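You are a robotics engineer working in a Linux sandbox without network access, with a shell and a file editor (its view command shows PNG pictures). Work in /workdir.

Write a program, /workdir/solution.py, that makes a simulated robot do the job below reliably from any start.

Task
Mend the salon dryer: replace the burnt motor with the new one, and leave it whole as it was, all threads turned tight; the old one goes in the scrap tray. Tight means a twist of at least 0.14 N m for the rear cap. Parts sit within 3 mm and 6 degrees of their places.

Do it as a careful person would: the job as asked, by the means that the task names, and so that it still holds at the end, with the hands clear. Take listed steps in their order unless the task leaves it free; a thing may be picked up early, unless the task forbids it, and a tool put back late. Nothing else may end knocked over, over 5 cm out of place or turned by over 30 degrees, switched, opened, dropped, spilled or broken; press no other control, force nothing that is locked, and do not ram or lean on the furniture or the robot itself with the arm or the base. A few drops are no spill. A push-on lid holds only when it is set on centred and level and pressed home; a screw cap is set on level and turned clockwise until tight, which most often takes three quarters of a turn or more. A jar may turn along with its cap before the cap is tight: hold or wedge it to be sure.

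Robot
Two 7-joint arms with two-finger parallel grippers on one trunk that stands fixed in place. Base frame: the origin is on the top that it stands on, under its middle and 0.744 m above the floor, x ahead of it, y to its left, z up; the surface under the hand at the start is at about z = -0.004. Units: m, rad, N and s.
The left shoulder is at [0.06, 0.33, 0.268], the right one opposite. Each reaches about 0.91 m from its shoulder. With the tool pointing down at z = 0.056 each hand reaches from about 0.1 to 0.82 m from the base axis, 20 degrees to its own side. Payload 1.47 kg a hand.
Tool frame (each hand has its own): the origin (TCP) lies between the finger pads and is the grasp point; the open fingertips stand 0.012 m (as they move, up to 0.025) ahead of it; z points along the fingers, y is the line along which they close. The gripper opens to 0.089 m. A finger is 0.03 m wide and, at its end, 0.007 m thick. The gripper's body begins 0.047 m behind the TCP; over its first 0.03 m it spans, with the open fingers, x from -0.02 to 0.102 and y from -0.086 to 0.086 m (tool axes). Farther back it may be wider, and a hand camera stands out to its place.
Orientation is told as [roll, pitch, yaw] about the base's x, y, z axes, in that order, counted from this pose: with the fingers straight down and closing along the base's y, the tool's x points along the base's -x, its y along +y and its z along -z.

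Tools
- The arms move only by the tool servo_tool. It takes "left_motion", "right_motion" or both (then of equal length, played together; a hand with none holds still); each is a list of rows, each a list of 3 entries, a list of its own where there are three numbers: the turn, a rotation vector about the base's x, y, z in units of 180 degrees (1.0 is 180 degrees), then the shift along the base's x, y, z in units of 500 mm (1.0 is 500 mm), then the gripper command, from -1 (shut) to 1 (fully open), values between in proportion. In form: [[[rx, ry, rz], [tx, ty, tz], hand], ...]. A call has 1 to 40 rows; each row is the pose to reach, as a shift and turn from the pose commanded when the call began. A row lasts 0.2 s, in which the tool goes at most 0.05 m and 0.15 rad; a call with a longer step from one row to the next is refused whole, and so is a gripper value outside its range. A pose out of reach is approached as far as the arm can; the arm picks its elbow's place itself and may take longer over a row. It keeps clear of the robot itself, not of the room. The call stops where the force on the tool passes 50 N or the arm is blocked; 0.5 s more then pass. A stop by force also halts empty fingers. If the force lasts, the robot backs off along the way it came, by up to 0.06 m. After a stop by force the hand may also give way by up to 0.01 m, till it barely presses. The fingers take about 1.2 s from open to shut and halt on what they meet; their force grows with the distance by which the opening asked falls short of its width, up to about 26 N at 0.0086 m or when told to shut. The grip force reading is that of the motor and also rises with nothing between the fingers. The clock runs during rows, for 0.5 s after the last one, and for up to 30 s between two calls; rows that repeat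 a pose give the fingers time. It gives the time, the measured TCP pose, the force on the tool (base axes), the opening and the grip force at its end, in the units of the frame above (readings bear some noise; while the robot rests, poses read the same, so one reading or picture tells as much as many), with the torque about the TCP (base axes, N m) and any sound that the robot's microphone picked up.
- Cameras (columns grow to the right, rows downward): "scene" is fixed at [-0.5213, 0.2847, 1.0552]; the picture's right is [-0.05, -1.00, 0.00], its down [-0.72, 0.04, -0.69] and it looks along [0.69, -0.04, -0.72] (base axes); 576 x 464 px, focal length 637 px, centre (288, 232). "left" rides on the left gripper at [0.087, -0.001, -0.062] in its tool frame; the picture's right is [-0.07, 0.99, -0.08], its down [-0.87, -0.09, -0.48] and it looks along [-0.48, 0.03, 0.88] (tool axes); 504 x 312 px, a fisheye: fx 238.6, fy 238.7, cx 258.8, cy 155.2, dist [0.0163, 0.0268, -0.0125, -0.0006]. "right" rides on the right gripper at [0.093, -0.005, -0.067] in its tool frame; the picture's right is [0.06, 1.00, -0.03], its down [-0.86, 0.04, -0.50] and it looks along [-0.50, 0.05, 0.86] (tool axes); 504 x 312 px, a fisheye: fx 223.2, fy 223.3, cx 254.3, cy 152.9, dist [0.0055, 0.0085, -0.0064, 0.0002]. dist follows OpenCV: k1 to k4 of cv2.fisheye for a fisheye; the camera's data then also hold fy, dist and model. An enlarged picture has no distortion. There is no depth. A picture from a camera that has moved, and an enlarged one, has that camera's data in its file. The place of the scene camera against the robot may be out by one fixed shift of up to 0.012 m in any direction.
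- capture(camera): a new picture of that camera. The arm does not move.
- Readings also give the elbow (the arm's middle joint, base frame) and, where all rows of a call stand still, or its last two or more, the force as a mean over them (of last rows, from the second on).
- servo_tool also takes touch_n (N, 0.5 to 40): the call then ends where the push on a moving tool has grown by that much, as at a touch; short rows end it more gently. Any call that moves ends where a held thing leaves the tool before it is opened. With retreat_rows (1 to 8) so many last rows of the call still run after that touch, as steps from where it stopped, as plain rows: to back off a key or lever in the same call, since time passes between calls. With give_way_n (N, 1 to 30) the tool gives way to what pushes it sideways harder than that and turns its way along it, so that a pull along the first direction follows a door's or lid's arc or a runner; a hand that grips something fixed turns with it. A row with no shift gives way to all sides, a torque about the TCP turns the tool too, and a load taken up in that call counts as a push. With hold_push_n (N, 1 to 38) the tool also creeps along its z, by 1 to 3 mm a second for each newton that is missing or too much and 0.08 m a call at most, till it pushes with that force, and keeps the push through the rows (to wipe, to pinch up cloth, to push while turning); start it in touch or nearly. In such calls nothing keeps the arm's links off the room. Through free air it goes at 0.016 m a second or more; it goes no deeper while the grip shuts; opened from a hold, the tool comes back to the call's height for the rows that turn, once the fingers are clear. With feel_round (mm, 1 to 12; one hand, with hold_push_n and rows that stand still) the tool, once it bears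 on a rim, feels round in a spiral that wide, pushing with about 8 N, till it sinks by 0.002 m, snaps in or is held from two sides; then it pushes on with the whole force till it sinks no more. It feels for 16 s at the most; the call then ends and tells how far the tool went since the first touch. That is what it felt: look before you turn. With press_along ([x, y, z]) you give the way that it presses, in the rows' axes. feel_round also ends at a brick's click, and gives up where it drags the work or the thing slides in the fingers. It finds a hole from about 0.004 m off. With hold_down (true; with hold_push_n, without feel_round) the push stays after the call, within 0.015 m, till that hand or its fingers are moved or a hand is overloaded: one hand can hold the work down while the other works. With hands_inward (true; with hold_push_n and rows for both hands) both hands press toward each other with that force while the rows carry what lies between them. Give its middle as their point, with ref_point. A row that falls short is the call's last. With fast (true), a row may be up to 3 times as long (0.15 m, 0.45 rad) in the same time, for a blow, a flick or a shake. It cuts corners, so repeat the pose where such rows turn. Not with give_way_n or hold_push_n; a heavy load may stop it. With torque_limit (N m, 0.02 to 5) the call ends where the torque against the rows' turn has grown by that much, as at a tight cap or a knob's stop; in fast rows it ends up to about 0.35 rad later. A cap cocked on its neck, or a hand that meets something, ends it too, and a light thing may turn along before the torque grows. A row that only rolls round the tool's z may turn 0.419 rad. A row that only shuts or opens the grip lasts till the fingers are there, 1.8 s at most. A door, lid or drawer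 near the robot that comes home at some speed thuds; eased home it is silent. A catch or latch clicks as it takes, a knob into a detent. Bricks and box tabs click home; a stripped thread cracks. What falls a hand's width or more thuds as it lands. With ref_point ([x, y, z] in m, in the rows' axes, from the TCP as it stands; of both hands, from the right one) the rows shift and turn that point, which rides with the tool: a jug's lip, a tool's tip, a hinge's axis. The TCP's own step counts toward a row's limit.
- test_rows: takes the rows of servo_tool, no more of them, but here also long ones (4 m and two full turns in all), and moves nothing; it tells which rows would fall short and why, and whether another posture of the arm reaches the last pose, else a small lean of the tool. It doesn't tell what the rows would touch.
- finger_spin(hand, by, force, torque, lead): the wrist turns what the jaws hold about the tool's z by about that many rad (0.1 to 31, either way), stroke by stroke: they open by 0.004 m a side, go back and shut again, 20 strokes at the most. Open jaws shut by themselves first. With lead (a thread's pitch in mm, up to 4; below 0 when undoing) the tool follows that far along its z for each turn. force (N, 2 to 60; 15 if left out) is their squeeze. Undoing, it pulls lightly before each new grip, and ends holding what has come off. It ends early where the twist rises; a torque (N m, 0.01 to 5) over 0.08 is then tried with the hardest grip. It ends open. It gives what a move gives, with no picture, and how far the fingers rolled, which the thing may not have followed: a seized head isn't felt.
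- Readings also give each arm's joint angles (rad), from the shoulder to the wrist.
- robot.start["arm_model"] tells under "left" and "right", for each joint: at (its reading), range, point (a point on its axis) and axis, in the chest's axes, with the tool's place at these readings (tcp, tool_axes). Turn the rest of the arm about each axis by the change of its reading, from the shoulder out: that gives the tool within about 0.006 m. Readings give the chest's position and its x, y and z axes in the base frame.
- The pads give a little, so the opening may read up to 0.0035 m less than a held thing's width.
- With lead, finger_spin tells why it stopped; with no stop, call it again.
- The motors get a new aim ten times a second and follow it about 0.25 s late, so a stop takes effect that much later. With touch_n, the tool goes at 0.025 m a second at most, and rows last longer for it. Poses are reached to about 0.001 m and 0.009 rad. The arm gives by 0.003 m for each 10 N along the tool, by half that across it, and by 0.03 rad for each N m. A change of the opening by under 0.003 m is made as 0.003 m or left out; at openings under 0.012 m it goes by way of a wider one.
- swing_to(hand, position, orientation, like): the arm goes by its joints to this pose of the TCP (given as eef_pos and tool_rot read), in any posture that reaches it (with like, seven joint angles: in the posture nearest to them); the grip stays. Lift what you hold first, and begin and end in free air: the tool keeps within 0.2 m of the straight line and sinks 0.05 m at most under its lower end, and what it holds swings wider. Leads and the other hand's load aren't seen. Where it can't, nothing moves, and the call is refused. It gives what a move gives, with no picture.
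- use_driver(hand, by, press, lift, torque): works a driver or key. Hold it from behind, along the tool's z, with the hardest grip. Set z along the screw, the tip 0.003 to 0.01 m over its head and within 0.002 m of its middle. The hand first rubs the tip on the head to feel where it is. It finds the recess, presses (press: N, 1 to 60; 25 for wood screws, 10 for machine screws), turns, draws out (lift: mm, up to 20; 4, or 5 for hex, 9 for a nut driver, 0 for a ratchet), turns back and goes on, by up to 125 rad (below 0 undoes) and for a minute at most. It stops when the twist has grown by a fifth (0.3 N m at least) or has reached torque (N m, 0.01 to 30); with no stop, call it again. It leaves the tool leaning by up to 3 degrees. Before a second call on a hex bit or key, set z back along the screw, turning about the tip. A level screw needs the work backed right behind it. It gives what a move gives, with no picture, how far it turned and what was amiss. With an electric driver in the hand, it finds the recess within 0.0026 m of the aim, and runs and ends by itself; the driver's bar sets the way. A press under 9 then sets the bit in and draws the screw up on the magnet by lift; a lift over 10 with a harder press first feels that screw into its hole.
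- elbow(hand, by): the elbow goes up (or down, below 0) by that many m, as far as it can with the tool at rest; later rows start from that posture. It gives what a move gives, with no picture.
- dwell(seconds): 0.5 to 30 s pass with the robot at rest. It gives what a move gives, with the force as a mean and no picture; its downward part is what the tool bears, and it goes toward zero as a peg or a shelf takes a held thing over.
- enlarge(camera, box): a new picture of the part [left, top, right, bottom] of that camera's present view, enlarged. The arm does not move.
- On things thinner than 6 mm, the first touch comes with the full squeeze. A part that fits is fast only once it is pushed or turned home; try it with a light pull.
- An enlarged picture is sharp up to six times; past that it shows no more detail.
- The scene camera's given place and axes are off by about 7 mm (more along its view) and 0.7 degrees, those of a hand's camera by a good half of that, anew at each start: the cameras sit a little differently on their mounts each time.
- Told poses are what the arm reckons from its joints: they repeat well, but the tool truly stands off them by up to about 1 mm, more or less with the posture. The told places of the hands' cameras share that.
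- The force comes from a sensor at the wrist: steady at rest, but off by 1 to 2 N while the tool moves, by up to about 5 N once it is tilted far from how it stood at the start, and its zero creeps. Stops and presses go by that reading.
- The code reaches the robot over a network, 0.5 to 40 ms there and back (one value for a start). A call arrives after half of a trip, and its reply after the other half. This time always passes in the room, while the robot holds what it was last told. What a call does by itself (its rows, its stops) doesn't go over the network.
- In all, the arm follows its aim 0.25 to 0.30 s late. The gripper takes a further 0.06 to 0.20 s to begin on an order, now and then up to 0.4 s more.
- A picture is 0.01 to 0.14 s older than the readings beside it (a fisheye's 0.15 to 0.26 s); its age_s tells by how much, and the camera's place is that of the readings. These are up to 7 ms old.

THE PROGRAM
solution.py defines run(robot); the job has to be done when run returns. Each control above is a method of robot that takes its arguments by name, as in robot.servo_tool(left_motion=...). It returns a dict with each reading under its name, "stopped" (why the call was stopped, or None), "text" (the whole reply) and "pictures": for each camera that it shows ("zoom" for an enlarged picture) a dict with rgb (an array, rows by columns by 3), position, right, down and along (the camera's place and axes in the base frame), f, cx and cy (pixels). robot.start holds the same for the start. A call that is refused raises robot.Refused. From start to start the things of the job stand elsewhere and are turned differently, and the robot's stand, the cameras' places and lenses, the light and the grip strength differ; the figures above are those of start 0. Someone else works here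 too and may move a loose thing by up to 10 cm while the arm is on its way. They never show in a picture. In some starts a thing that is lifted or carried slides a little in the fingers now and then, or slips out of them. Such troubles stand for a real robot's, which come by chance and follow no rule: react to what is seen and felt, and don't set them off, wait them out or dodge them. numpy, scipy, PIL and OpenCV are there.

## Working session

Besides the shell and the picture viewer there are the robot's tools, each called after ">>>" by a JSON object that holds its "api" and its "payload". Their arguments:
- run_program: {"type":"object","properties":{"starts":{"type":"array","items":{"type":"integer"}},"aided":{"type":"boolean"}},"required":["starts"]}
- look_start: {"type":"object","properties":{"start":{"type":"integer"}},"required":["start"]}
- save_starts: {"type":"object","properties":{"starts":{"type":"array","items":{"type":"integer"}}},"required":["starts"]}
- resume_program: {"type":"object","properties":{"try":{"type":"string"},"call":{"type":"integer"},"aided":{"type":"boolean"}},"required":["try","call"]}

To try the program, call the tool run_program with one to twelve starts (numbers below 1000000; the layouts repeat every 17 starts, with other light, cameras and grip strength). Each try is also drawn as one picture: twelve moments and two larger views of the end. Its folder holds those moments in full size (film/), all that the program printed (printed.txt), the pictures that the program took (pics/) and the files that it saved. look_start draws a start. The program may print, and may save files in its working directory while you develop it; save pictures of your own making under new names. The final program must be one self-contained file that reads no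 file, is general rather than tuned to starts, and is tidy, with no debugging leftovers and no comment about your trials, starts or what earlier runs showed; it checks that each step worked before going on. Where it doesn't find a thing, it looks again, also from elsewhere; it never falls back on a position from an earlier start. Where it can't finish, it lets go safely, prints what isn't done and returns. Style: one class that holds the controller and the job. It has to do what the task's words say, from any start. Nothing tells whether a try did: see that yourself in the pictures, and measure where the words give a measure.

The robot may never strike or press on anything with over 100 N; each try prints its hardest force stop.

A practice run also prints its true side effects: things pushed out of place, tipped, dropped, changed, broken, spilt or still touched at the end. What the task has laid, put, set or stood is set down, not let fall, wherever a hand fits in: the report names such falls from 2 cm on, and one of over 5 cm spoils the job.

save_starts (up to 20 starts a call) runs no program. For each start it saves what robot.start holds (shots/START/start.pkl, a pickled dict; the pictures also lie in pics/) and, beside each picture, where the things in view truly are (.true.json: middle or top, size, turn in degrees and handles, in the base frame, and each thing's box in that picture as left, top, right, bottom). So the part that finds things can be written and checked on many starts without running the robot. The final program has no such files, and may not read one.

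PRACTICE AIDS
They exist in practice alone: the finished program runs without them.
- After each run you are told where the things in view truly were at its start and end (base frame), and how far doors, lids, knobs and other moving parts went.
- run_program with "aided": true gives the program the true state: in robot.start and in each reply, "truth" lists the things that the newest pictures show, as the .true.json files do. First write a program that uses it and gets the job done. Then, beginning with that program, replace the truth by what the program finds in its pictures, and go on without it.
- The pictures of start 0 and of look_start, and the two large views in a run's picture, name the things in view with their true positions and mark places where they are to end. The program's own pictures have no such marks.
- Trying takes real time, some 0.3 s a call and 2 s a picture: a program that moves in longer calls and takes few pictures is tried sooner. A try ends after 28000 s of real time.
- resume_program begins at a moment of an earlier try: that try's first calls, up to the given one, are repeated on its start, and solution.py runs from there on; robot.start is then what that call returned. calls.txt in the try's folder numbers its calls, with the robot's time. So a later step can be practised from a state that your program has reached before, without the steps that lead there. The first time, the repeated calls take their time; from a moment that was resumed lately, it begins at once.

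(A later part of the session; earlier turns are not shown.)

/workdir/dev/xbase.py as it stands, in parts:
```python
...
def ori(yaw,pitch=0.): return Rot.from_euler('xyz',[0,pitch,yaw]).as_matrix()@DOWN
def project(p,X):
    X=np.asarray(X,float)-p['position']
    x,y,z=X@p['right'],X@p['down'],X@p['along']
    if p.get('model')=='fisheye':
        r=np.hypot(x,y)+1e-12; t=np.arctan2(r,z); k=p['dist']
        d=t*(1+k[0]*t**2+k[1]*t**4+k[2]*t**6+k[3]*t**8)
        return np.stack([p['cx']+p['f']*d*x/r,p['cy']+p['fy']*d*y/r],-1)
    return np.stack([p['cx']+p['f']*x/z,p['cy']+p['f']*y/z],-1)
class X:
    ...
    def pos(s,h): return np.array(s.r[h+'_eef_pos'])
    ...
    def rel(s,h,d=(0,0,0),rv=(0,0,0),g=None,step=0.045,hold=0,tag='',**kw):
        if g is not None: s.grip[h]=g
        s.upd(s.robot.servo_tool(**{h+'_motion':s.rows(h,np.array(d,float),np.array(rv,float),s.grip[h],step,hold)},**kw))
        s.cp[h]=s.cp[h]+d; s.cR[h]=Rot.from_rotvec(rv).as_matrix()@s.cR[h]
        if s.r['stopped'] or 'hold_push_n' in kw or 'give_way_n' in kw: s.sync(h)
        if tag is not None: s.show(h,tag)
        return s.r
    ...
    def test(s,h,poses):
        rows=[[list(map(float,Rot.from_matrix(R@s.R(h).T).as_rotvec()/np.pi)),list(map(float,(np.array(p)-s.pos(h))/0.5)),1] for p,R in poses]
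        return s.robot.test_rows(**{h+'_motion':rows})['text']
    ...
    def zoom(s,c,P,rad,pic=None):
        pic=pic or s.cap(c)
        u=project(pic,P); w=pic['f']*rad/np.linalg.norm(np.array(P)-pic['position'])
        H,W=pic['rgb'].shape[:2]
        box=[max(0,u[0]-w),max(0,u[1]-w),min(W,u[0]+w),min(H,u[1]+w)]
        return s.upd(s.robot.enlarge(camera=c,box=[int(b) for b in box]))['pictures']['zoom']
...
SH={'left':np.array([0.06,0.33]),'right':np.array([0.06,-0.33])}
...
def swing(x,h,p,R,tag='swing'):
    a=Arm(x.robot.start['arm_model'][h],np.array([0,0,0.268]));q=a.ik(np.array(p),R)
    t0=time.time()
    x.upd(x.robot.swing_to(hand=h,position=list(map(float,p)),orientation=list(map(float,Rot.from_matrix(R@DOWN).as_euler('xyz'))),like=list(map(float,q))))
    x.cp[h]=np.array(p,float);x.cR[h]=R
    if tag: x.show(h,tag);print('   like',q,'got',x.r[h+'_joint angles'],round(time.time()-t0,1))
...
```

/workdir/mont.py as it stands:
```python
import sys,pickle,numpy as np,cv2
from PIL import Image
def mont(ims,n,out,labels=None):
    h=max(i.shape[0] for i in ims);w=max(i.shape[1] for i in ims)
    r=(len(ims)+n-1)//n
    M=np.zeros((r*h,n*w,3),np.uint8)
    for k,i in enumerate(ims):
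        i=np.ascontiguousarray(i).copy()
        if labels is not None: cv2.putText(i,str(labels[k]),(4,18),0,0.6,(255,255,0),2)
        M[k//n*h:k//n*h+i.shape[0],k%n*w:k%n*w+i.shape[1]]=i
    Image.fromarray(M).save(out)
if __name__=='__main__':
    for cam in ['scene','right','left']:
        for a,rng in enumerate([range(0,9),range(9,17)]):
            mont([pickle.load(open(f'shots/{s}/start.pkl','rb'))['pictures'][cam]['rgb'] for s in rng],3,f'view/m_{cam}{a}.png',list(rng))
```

View /workdir/view/a.png

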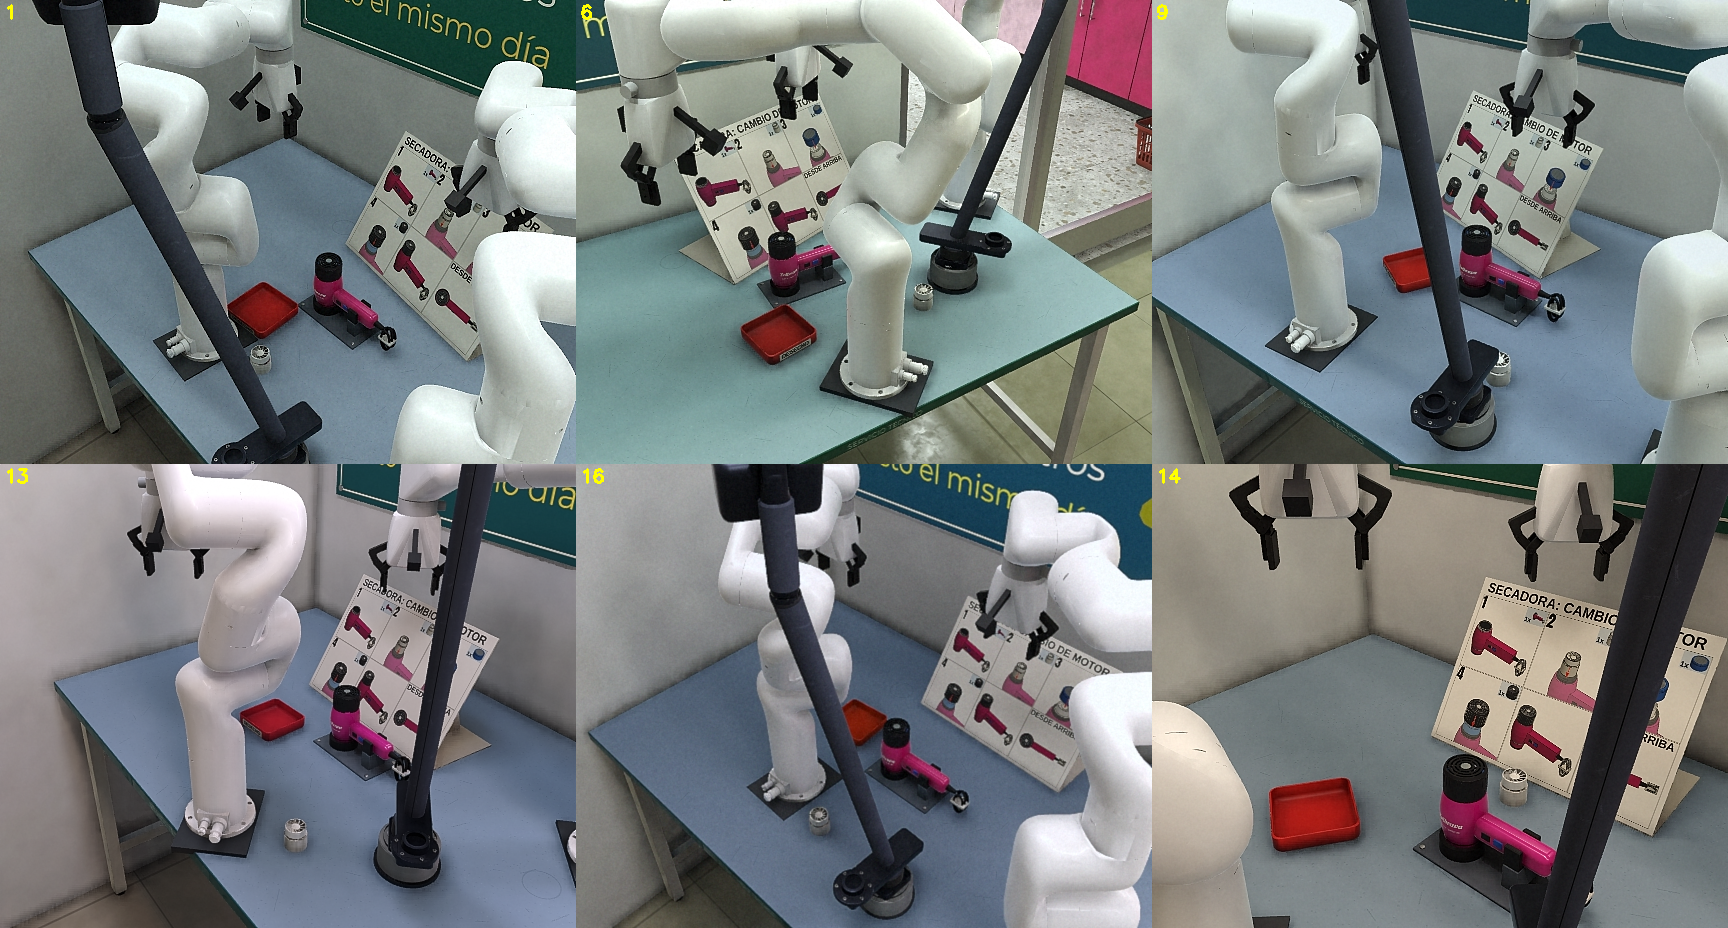

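View /workdir/view/b.png

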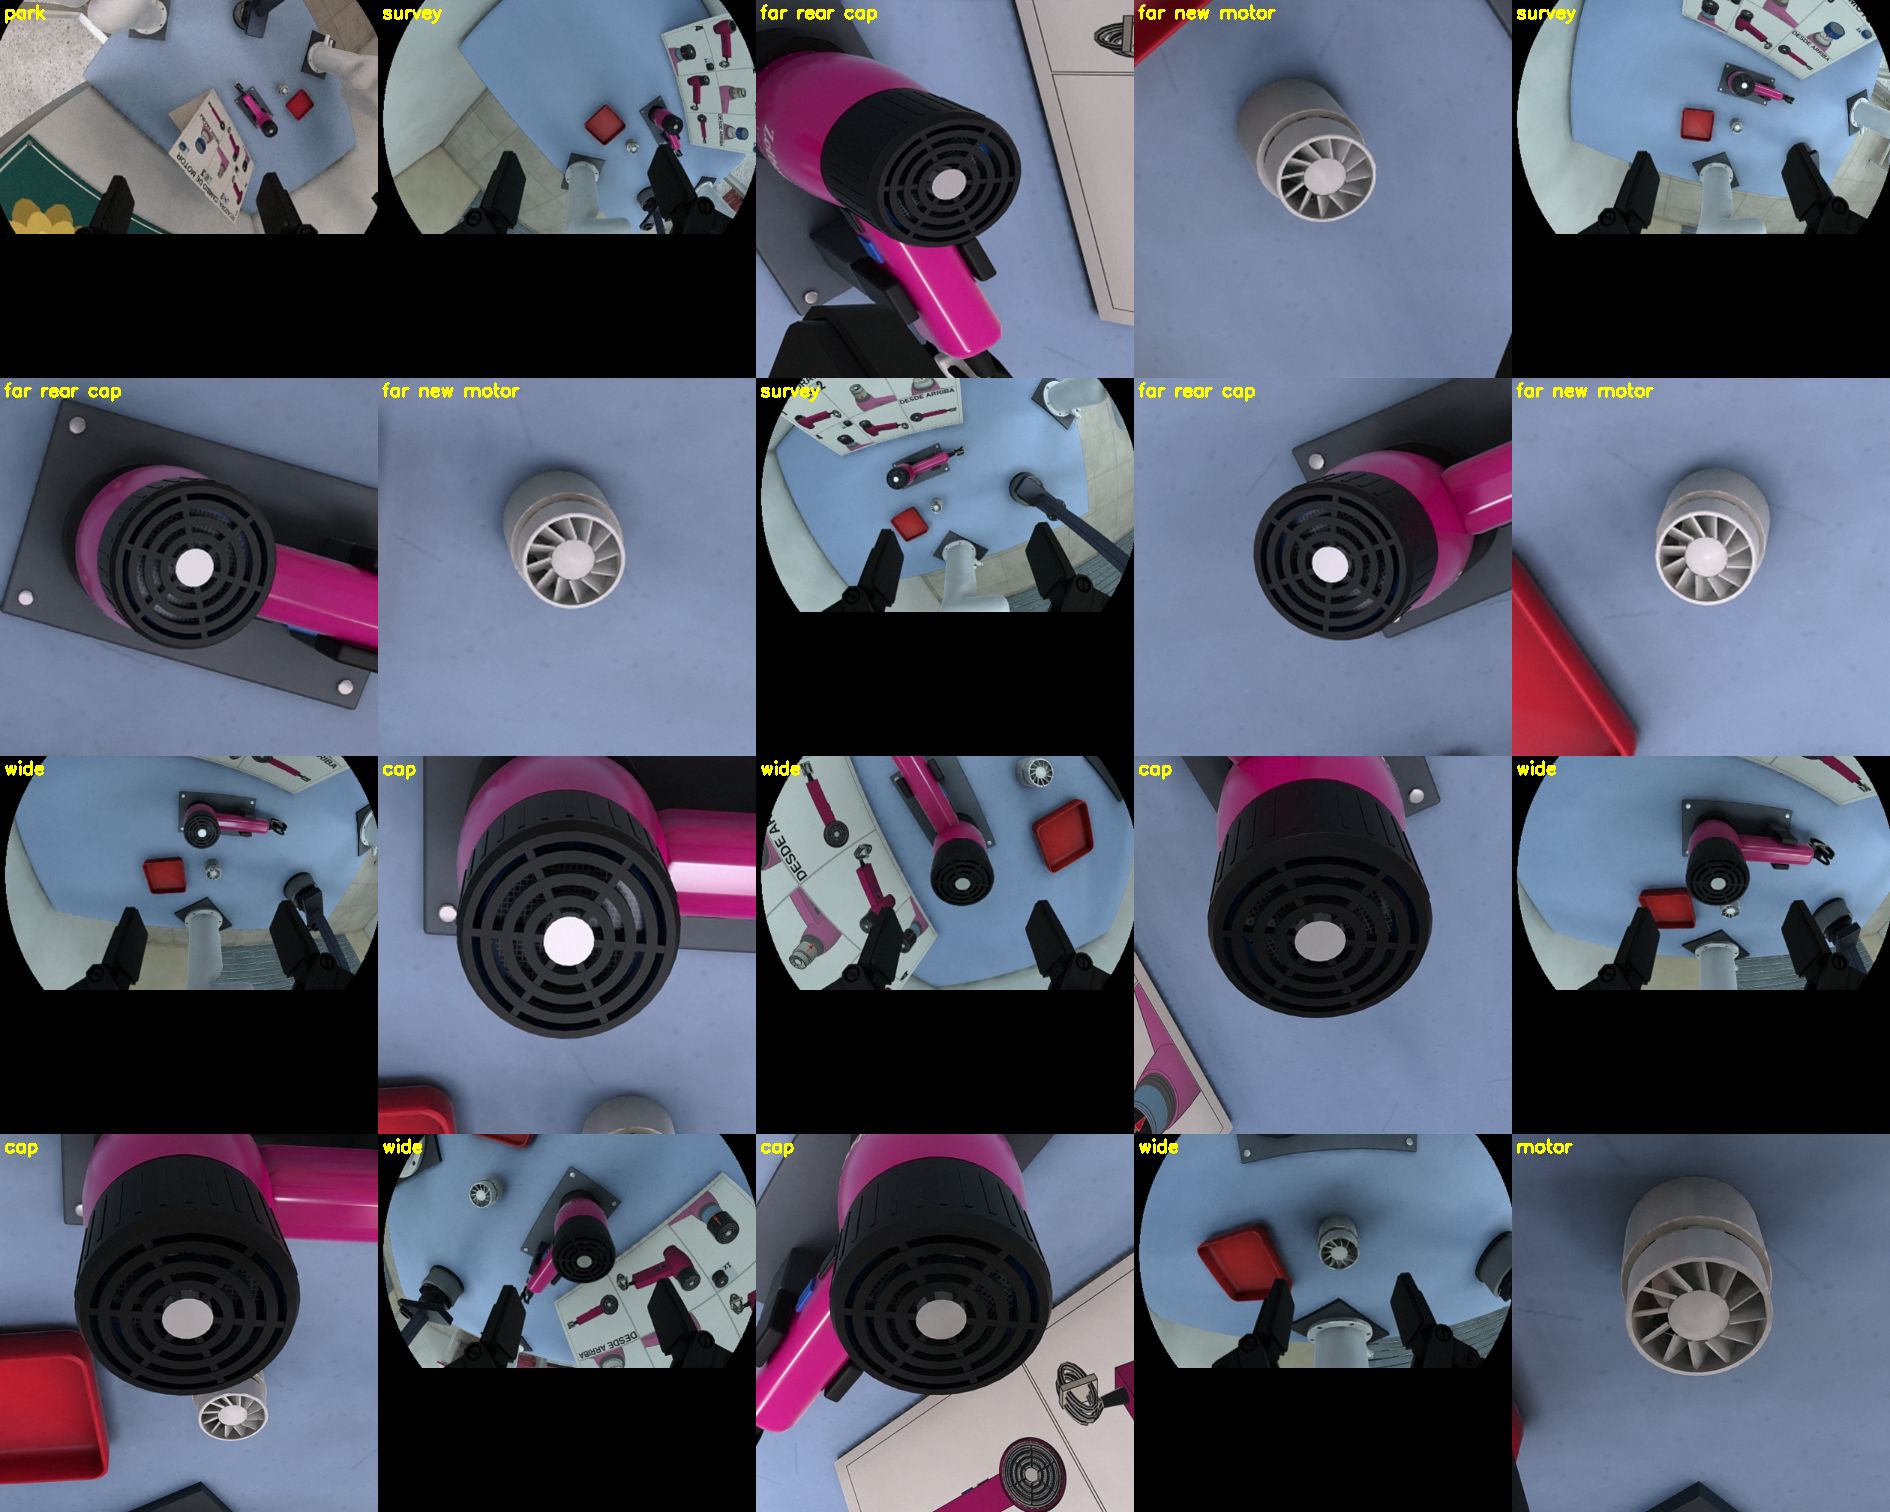

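```bash
cd /workdir && cat > /tmp/v.py <<'E'
import sys,glob;sys.path.insert(0,'/workdir')
from mont import *
f=sum([sorted(glob.glob(f'runs/{r}*/pics/*zoom.png')) for r in ['006','007','013']],[])
print(len(f))
mont([cv2.resize(np.array(Image.open(x).convert('RGB')),None,fx=.6,fy=.6,interpolation=cv2.INTER_AREA) for x in f],6,'view/a.png',[x[5:8]+' '+x[-12:-9] for x in f])
E
python /tmp/v.py
```

```text
22
```

View /workdir/view/a.png

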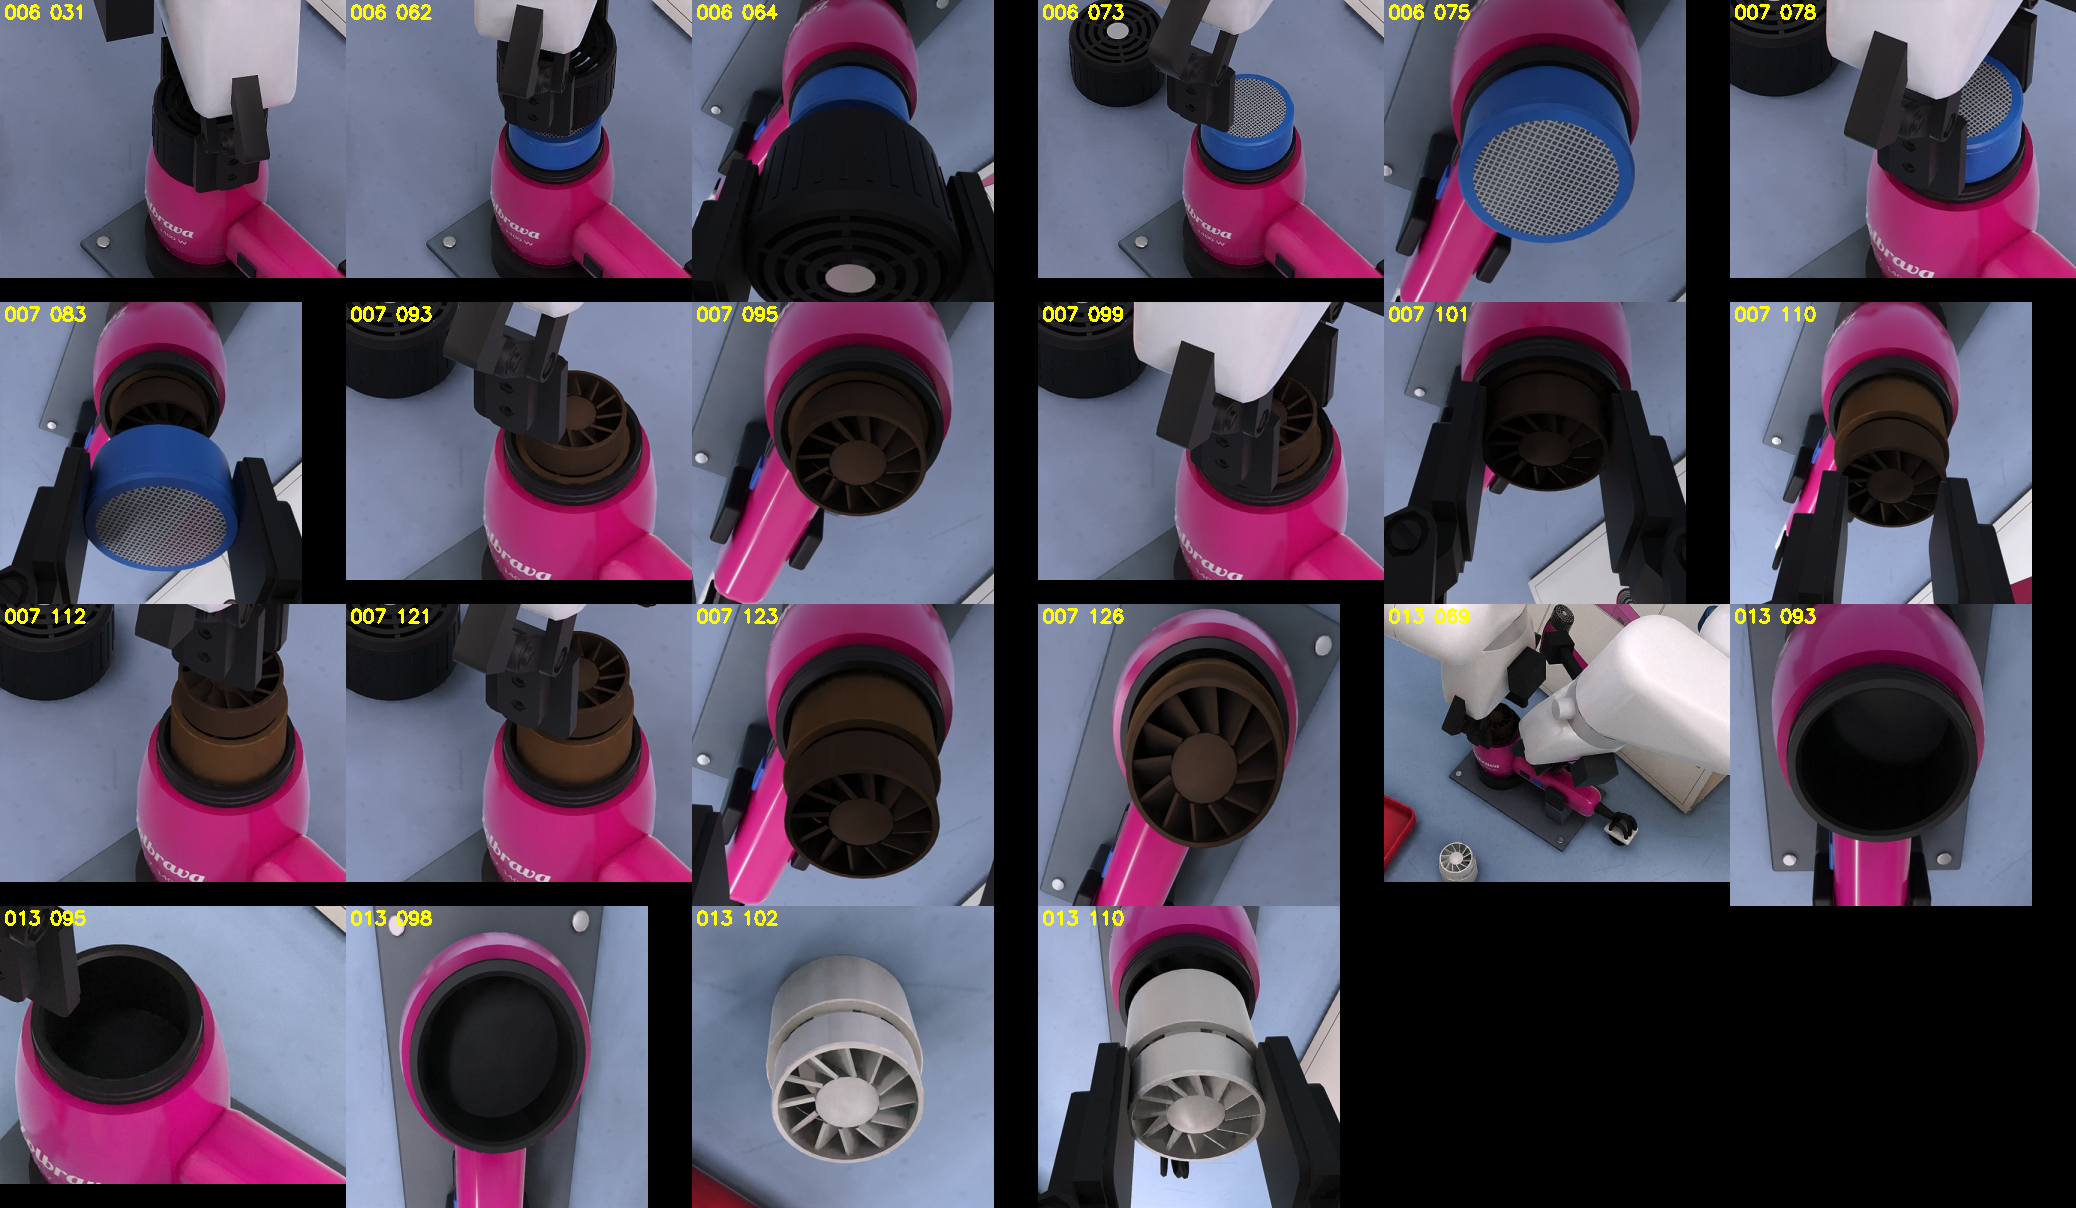

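```bash
cd /workdir && cat > dev/p1.py <<'E'
import sys;sys.path[:0]=['/workdir','/workdir/dev']
from xbase import *
from mont import *
from scipy import ndimage as ndi
res=0.004
xs=np.arange(0.75,-0.2,-res);ys=np.arange(0.75,-0.3,-res)
def grid(z): return np.stack(np.meshgrid(xs,ys,indexing='ij')+(np.full((len(xs),len(ys)),z),),-1)
def samp(p,G):
    u=project(p,G).astype(np.float32); return cv2.remap(p['rgb'],u[...,0],u[...,1],1)
def chroma(im):
    l=np.log(im.astype(np.float32)+8); return np.stack([l[...,0]-l[...,1],l[...,2]-l[...,1],l.mean(-1)],-1)
ims=[]
for s in range(17):
    D=pickle.load(open(f'data/a{s}.pkl','rb'))
    V=[d['pic'] for d in D if d['tag']=='survey']
    G=grid(-0.005);free=0
    near=np.hypot(G[...,0]-0.22,G[...,1]-0.25)<0.25
    for p in V:
        im=samp(p,G);c=chroma(cv2.GaussianBlur(im,(0,0),0.7));ok=im.max(-1)>40
        ref=np.median(c[near&ok],0)
        d=np.linalg.norm((c-ref)[...,:2],axis=-1)
        m=(d<0.12)&(np.abs(c[...,2]-ref[2])<0.6)
        free=free+m
        if p is V[1]: show=im;dd=d;print(s,ref)
    ims+= [show,np.dstack([free*85]*3).astype(np.uint8)]
mont(ims,8,'view/a.png',[i//2 for i in range(34)])
E
python dev/p1.py
```

```text
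0 [-0.1887  0.0143  4.8731]
1 [-0.0537  0.0194  4.8933]
2 [-0.084   0.04    4.9589]
3 [-0.2048  0.1865  5.0474]
4 [-0.1139  0.1316  4.7959]
5 [-0.0841  0.08    4.7875]
6 [-0.0976 -0.0172  4.7776]
7 [-0.1079 -0.0359  5.0253]
8 [-0.0325  0.1208  4.774 ]
9 [-0.0876  0.1136  4.933 ]
10 [-0.0645 -0.0332  4.895 ]
11 [-0.0612  0.0209  4.9218]
12 [-0.1268 -0.0099  5.2291]
13 [-0.1807  0.116   4.7632]
14 [-0.2076  0.0292  4.7364]
15 [-0.1028  0.1328  5.0837]
16 [-0.0765  0.1772  4.6085]
```

View /workdir/view/a.png

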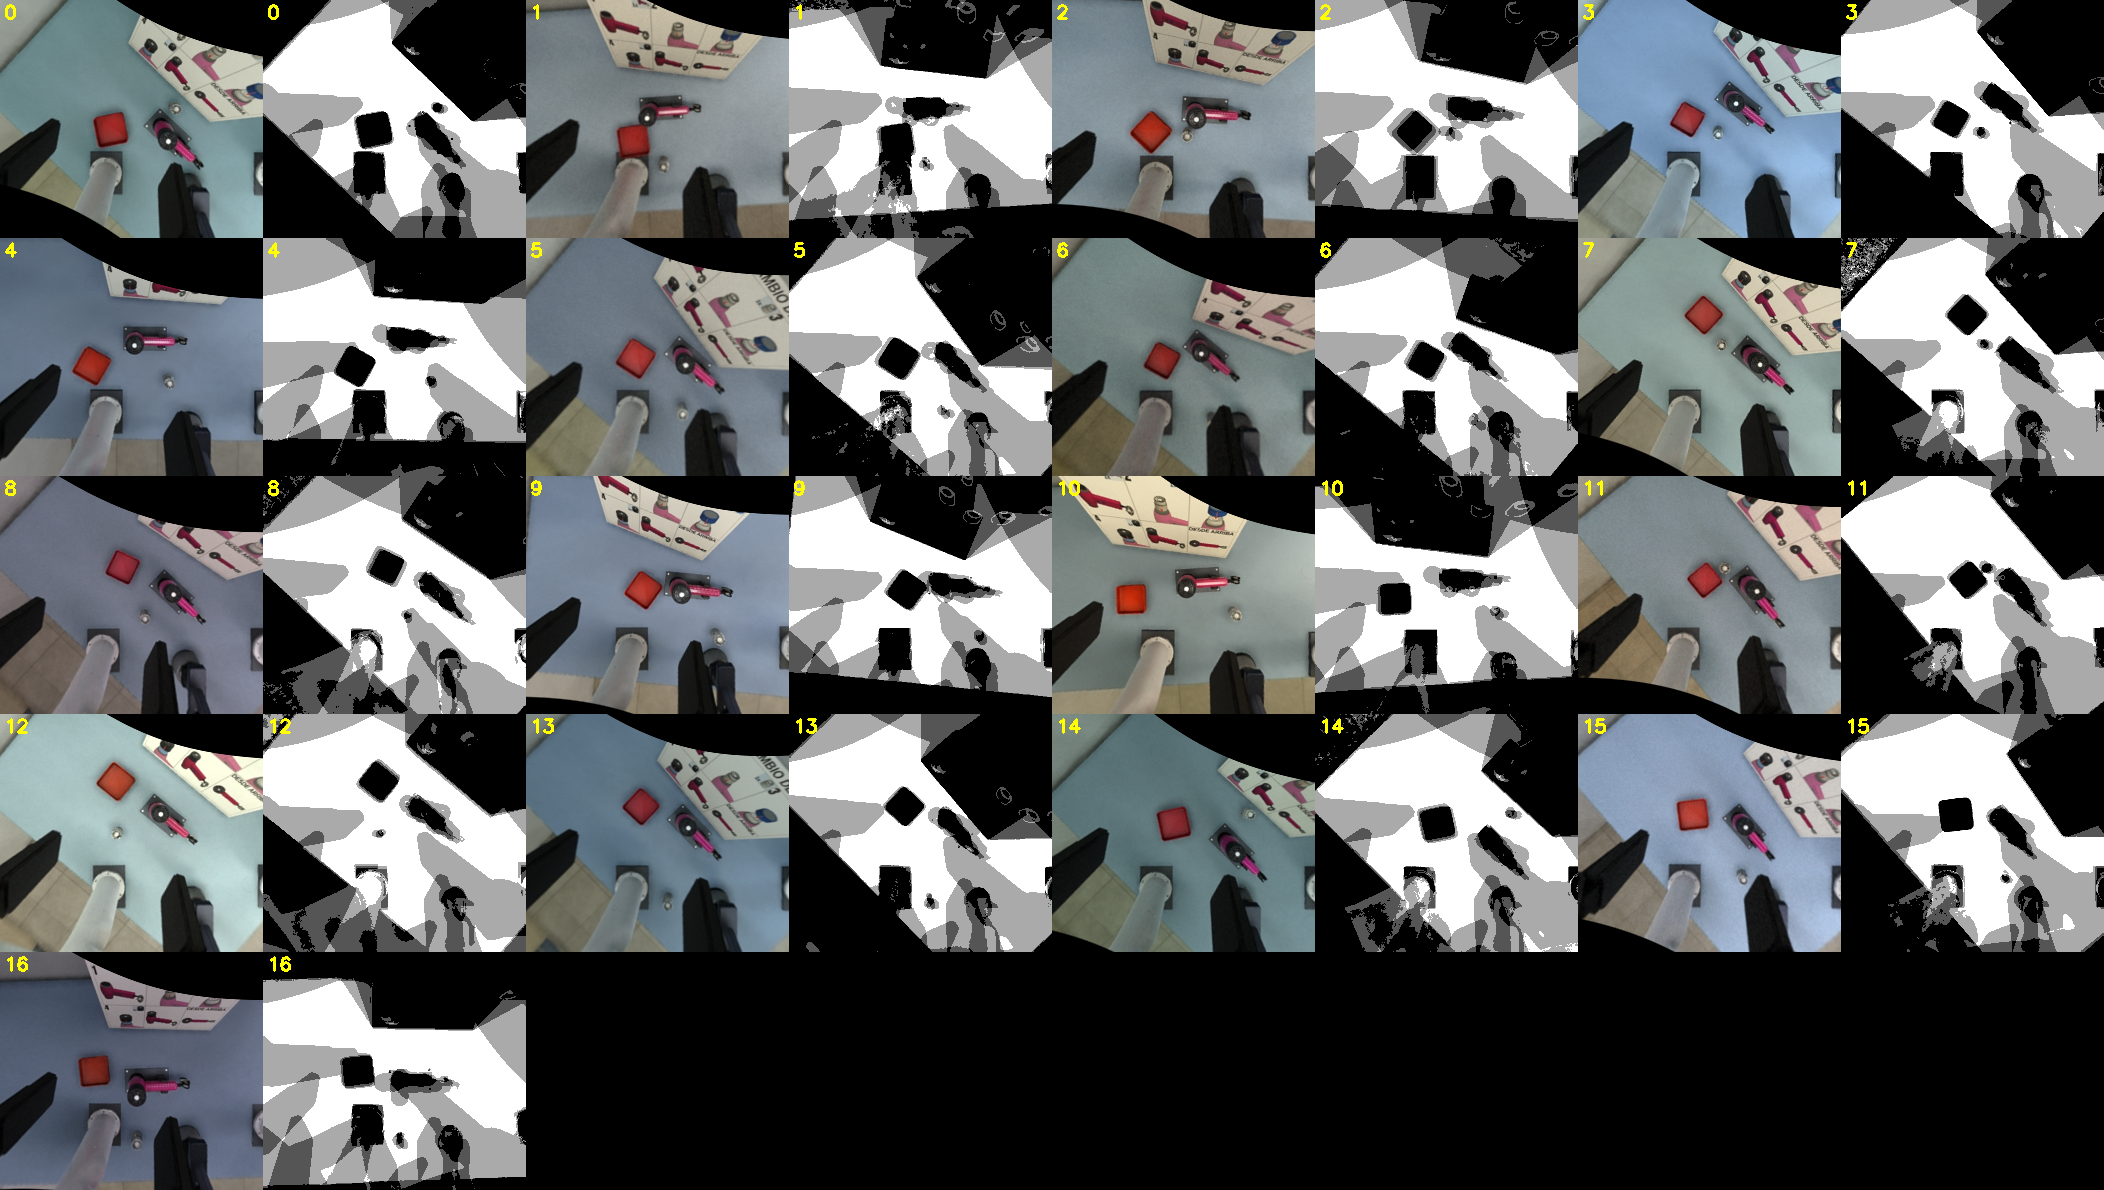

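```bash
cd /workdir && cat > dev/x3.py <<'E'
def pose(az,r,z,psi,lean):
    p=np.array([*(SH['left']+r*np.array([np.cos(az),np.sin(az)])),z])
    return p,Rot.from_rotvec(lean*np.array([-np.sin(az),np.cos(az),0])).as_matrix()@ori(az+psi)
def run(robot):
    x=X(robot);h='left'
    x.rel('right',(0,0,0.45-x.pos('right')[2]),tag=None)
    swing(x,'right',[0.195,-0.157,0.55],ori(0.2),tag=None)
    x.rel(h,(0,0,0.02),g=0.3,hold=4,tag=None)
    seen=set()
    for az in (0.5,-1.2,-1.63,-1.9):
      for psi in (np.pi,np.pi-0.8,np.pi+0.8,np.pi-1.57,np.pi+1.57):
        try: swing(x,h,*pose(az,0.19,0.21,psi,0),tag=None)
        except robot.Refused as e: print(az,psi,'refused',str(e)[:80]);continue
        print('az',az,'psi',round(psi,2),x.r['left_joint angles'])
        for r in (0.12,0.135,0.15,0.165):
            o=''
            for lean in (0,0.1,0.2,0.3,0.4):
                t=x.test(h,[pose(az,0.19,0.16,psi,lean/2),pose(az,r+0.06*lean,0.11,psi,lean),pose(az,r,0.048,psi,lean)])
                o+=' '+('ok' if 'every' in t else '--')
                if 'every' not in t and len(seen)<4 and t[:60] not in seen: seen.add(t[:60]);print(t)
            print('   ',r,o)
    print(' '*1600)
E
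cat dev/xbase.py dev/x3.py > solution.py
```

```text
(no output)
```

>>> {"api": "run_program", "payload": {"starts": [13], "aided": true}}

```text
start 13: the program ran to its end; ended at 67 s after 423 calls; force stops 0; side effects: none; picture: runs/017_start13/film.png
truly, at the start (base frame, m): new motor middle [0.015, 0.188, 0.014], turned 25.0 degrees; lint filter middle [0.324, 0.128, 0.108], turned -136.0 degrees; rear cap middle [0.324, 0.128, 0.108], turned 32.0 degrees; scrap top [0.378, 0.291, -0.003], turned -133.0 degrees; leaflet middle [0.465, 0.025, 0.123], turned -140.0 degrees; salon dryer middle [0.27, 0.075, 0.048], turned -136.0 degrees; scrap tray middle [0.378, 0.291, 0.006], turned -133.0 degrees
truly, at the end (base frame, m): new motor middle [0.015, 0.188, 0.014], turned 25.0 degrees; lint filter middle [0.324, 0.128, 0.108], turned -136.0 degrees; rear cap middle [0.324, 0.128, 0.108], turned 32.0 degrees; scrap top [0.378, 0.291, -0.003], turned -133.0 degrees; salon dryer middle [0.27, 0.075, 0.048], turned -136.0 degrees
k ok
    0.15  -- ok ok ok ok
    0.165  -- ok ok ok ok
az -1.9 psi 3.14 [1.859, -1.1, 0.033, 2.868, 0.028, 1.372, -0.031]
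    0.12  -- -- ok ok ok
    0.135  -- -- ok ok ok
    0.15  -- ok ok ok ok
    0.165  -- ok ok ok ok
az -1.9 psi 2.34 [1.883, -1.1, 0.014, 2.868, 0.012, 1.372, -0.812]
    0.12  -- -- ok ok ok
    0.135  -- -- ok ok ok
    0.15  -- ok ok ok ok
    0.165  -- ok ok ok ok
az -1.9 psi 3.94 [1.878, -1.098, 0.019, 2.868, 0.016, 1.37, 0.784]
    0.12  -- -- ok ok ok
    0.135  -- -- ok ok ok
    0.15  -- ok ok ok ok
    0.165  -- ok ok ok ok
az -1.9 psi 1.57 [1.887, -1.1, 0.01, 2.868, 0.01, 1.372, -1.578]
    0.12  -- -- -- -- ok
    0.135  -- -- ok ok ok
    0.15  -- ok ok ok ok
    0.165  -- ok ok ok ok
az -1.9 psi 4.71 [1.915, -1.1, -0.009, 2.868, -0.01, 1.372, 1.585]
    0.12  -- -- -- -- ok
    0.135  -- -- ok ok ok
    0.15  -- ok ok ok ok
    0.165  -- ok ok ok ok
```

```bash
cd /workdir && cat $(ls -d runs/* | tail -1)/printed.txt | cut -c1-400
```

```text
az 0.5 psi 3.14 [-0.504, -1.096, 0.0, 2.868, 0.003, 1.372, -0.003]
left hand would fall short: row 2, 3 (row 2: joint 2, 4 at its end (1 is at the shoulder); short by 0.009 m and 0.0 rad; no clear posture reaches the last pose from here; it does with the tool turned by [-0.244, 0.07, 0.0] rad about the base axes)
left hand would fall short: row 3 (row 3: joint 2, 4 at its end (1 is at the shoulder); short by 0.032 m and 0.0 rad; no clear posture reaches the last pose from here; it does with the tool turned by [0.227, 0.122, -0.017] rad about the base axes)
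    0.12  -- -- ok ok ok
    0.135  -- -- ok ok ok
    0.15  -- ok ok ok ok
    0.165  -- ok ok ok ok
az 0.5 psi 2.34 [-0.489, -1.098, -0.01, 2.868, -0.007, 1.372, -0.791]
left hand would fall short: row 3 (row 3: the arm would meet the robot's body; short by 0.011 m and 0.0 rad; no clear posture reaches the last pose from here; it does with the tool turned by [-0.454, -0.244, 0.105] rad about the base axes)
    0.12  -- -- -- -- --
    0.135  -- -- ok ok ok
    0.15  -- ok ok ok ok
    0.165  -- ok ok ok ok
az 0.5 psi 3.94 [-0.503, -1.1, 0.002, 2.868, 0.002, 1.374, 0.796]
    0.12  -- -- ok ok ok
    0.135  -- -- ok ok ok
    0.15  -- ok ok ok ok
    0.165  -- ok ok ok ok
az 0.5 psi 1.57 [-0.527, -1.1, 0.021, 2.868, 0.021, 1.374, -1.592]
left hand would fall short: row 2, 3 (row 2: the arm would meet the robot's body; short by 0.032 m and 0.0 rad; no clear posture reaches the last pose from here)
    0.12  -- -- -- -- --
    0.135  -- -- -- ok ok
    0.15  -- ok ok ok ok
    0.165  -- ok ok ok ok
az 0.5 psi 4.71 [-0.517, -1.1, 0.014, 2.868, 0.012, 1.372, 1.559]
    0.12  -- -- -- -- --
    0.135  -- -- -- ok ok
    0.15  -- ok ok ok ok
    0.165  -- ok ok ok ok
az -1.2 psi 3.14 [1.175, -1.103, 0.023, 2.869, 0.017, 1.374, -0.019]
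    0.12  -- -- ok ok ok
    0.135  -- -- ok ok ok
    0.15  -- ok ok ok ok
    0.165  -- ok ok ok ok
az -1.2 psi 2.34 [1.192, -1.1, 0.007, 2.868, 0.005, 1.374, -0.81]
    0.12  -- -- ok ok ok
    0.135  -- -- ok ok ok
    0.15  -- ok ok ok ok
    0.165  -- ok ok ok ok
az -1.2 psi 3.94 [1.178, -1.1, 0.017, 2.869, 0.016, 1.372, 0.782]
    0.12  -- -- ok ok ok
    0.135  -- -- ok ok ok
    0.15  -- ok ok ok ok
    0.165  -- ok ok ok ok
az -1.2 psi 1.57 [1.201, -1.1, -0.002, 2.868, 0.0, 1.374, -1.569]
    0.12  -- -- -- ok ok
    0.135  -- -- ok ok ok
    0.15  -- ok ok ok ok
    0.165  -- ok ok ok ok
az -1.2 psi 4.71 [1.15, -1.101, 0.04, 2.869, 0.035, 1.372, 1.531]
    0.12  -- -- -- ok ok
    0.135  -- -- ok ok ok
    0.15  -- ok ok ok ok
    0.165  -- ok ok ok ok
az -1.63 psi 3.14 [1.599, -1.098, 0.028, 2.866, 0.023, 1.372, -0.023]
    0.12  -- -- ok ok ok
    0.135  -- -- ok ok ok
    0.15  -- ok ok ok ok
    0.165  -- ok ok ok ok
az -1.63 psi 2.34 [1.62, -1.098, 0.009, 2.868, 0.007, 1.372, -0.805]
    0.12  -- -- ok ok ok
    0.135  -- -- ok ok ok
    0.15  -- ok ok ok ok
    0.165  -- ok ok ok ok
az -1.63 psi 3.94 [1.583, -1.098, 0.04, 2.868, 0.033, 1.372, 0.764]
    0.12  -- -- ok ok ok
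    0.135  -- -- ok ok ok
    0.15  -- ok ok ok ok
    0.165  -- ok ok ok ok
az -1.63 psi 1.57 [1.621, -1.1, 0.005, 2.868, 0.005, 1.372, -1.576]
    0.12  -- -- -- -- ok
    0.135  -- -- ok ok ok
    0.15  -- ok ok ok ok
    0.165  -- ok ok ok ok
az -1.63 psi 4.71 [1.569, -1.098, 0.052, 2.868, 0.045, 1.372, 1.522]
    0.12  -- -- -- -- ok
    0.135  -- -- ok ok ok
    0.15  -- ok ok ok ok
    0.165  -- ok ok ok ok
az -1.9 psi 3.14 [1.859, -1.1, 0.033, 2.868, 0.028, 1.372, -0.031]
    0.12  -- -- ok ok ok
    0.135  -- -- ok ok ok
    0.15  -- ok ok ok ok
    0.165  -- ok ok ok ok
az -1.9 psi 2.34 [1.883, -1.1, 0.014, 2.868, 0.012, 1.372, -0.812]
    0.12  -- -- ok ok ok
    0.135  -- -- ok ok ok
    0.15  -- ok ok ok ok
    0.165  -- ok ok ok ok
az -1.9 psi 3.94 [1.878, -1.098, 0.019, 2.868, 0.016, 1.37, 0.784]
    0.12  -- -- ok ok ok
    0.135  -- -- ok ok ok
    0.15  -- ok ok ok ok
    0.165  -- ok ok ok ok
az -1.9 psi 1.57 [1.887, -1.1, 0.01, 2.868, 0.01, 1.372, -1.578]
    0.12  -- -- -- -- ok
    0.135  -- -- ok ok ok
    0.15  -- ok ok ok ok
    0.165  -- ok ok ok ok
az -1.9 psi 4.71 [1.915, -1.1, -0.009, 2.868, -0.01, 1.372, 1.585]
    0.12  -- -- -- -- ok
    0.135  -- -- ok ok ok
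    0.15  -- ok ok ok ok
    0.165  -- ok ok ok ok
                                                                                                                                                                                                                                                                                                                                                                                                                
```

```bash
cd /workdir && cat > dev/p2.py <<'E'
import sys;sys.path[:0]=['/workdir','/workdir/dev']
from xbase import *
from mont import *
def samp(p,G):
    u=project(p,G).astype(np.float32); return cv2.remap(p['rgb'],u[...,0],u[...,1],1)
def grid(c,half,step):
    o=np.arange(-round(half/step),round(half/step)+1)*step
    return np.array(c)+np.stack([*np.meshgrid(o,o,indexing='ij'),np.zeros((len(o),len(o)))],-1)
ims=[];L=[]
for s in range(17):
    D=pickle.load(open(f'data/a{s}.pkl','rb'))
    for d in [d for d in D if d['tag']=='far new motor'][-1:]+[d for d in D if d['tag']=='motor']:
        t=d['T']['new motor'];c=[*t['centre'][:2],t['foot_top_z'][1]]
        ims.append(samp(d['pic'],grid(c,0.031,0.00025)));L.append(s)
mont(ims,8,'view/a.png',L)
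E
python dev/p2.py
```

```text
(no output)
```

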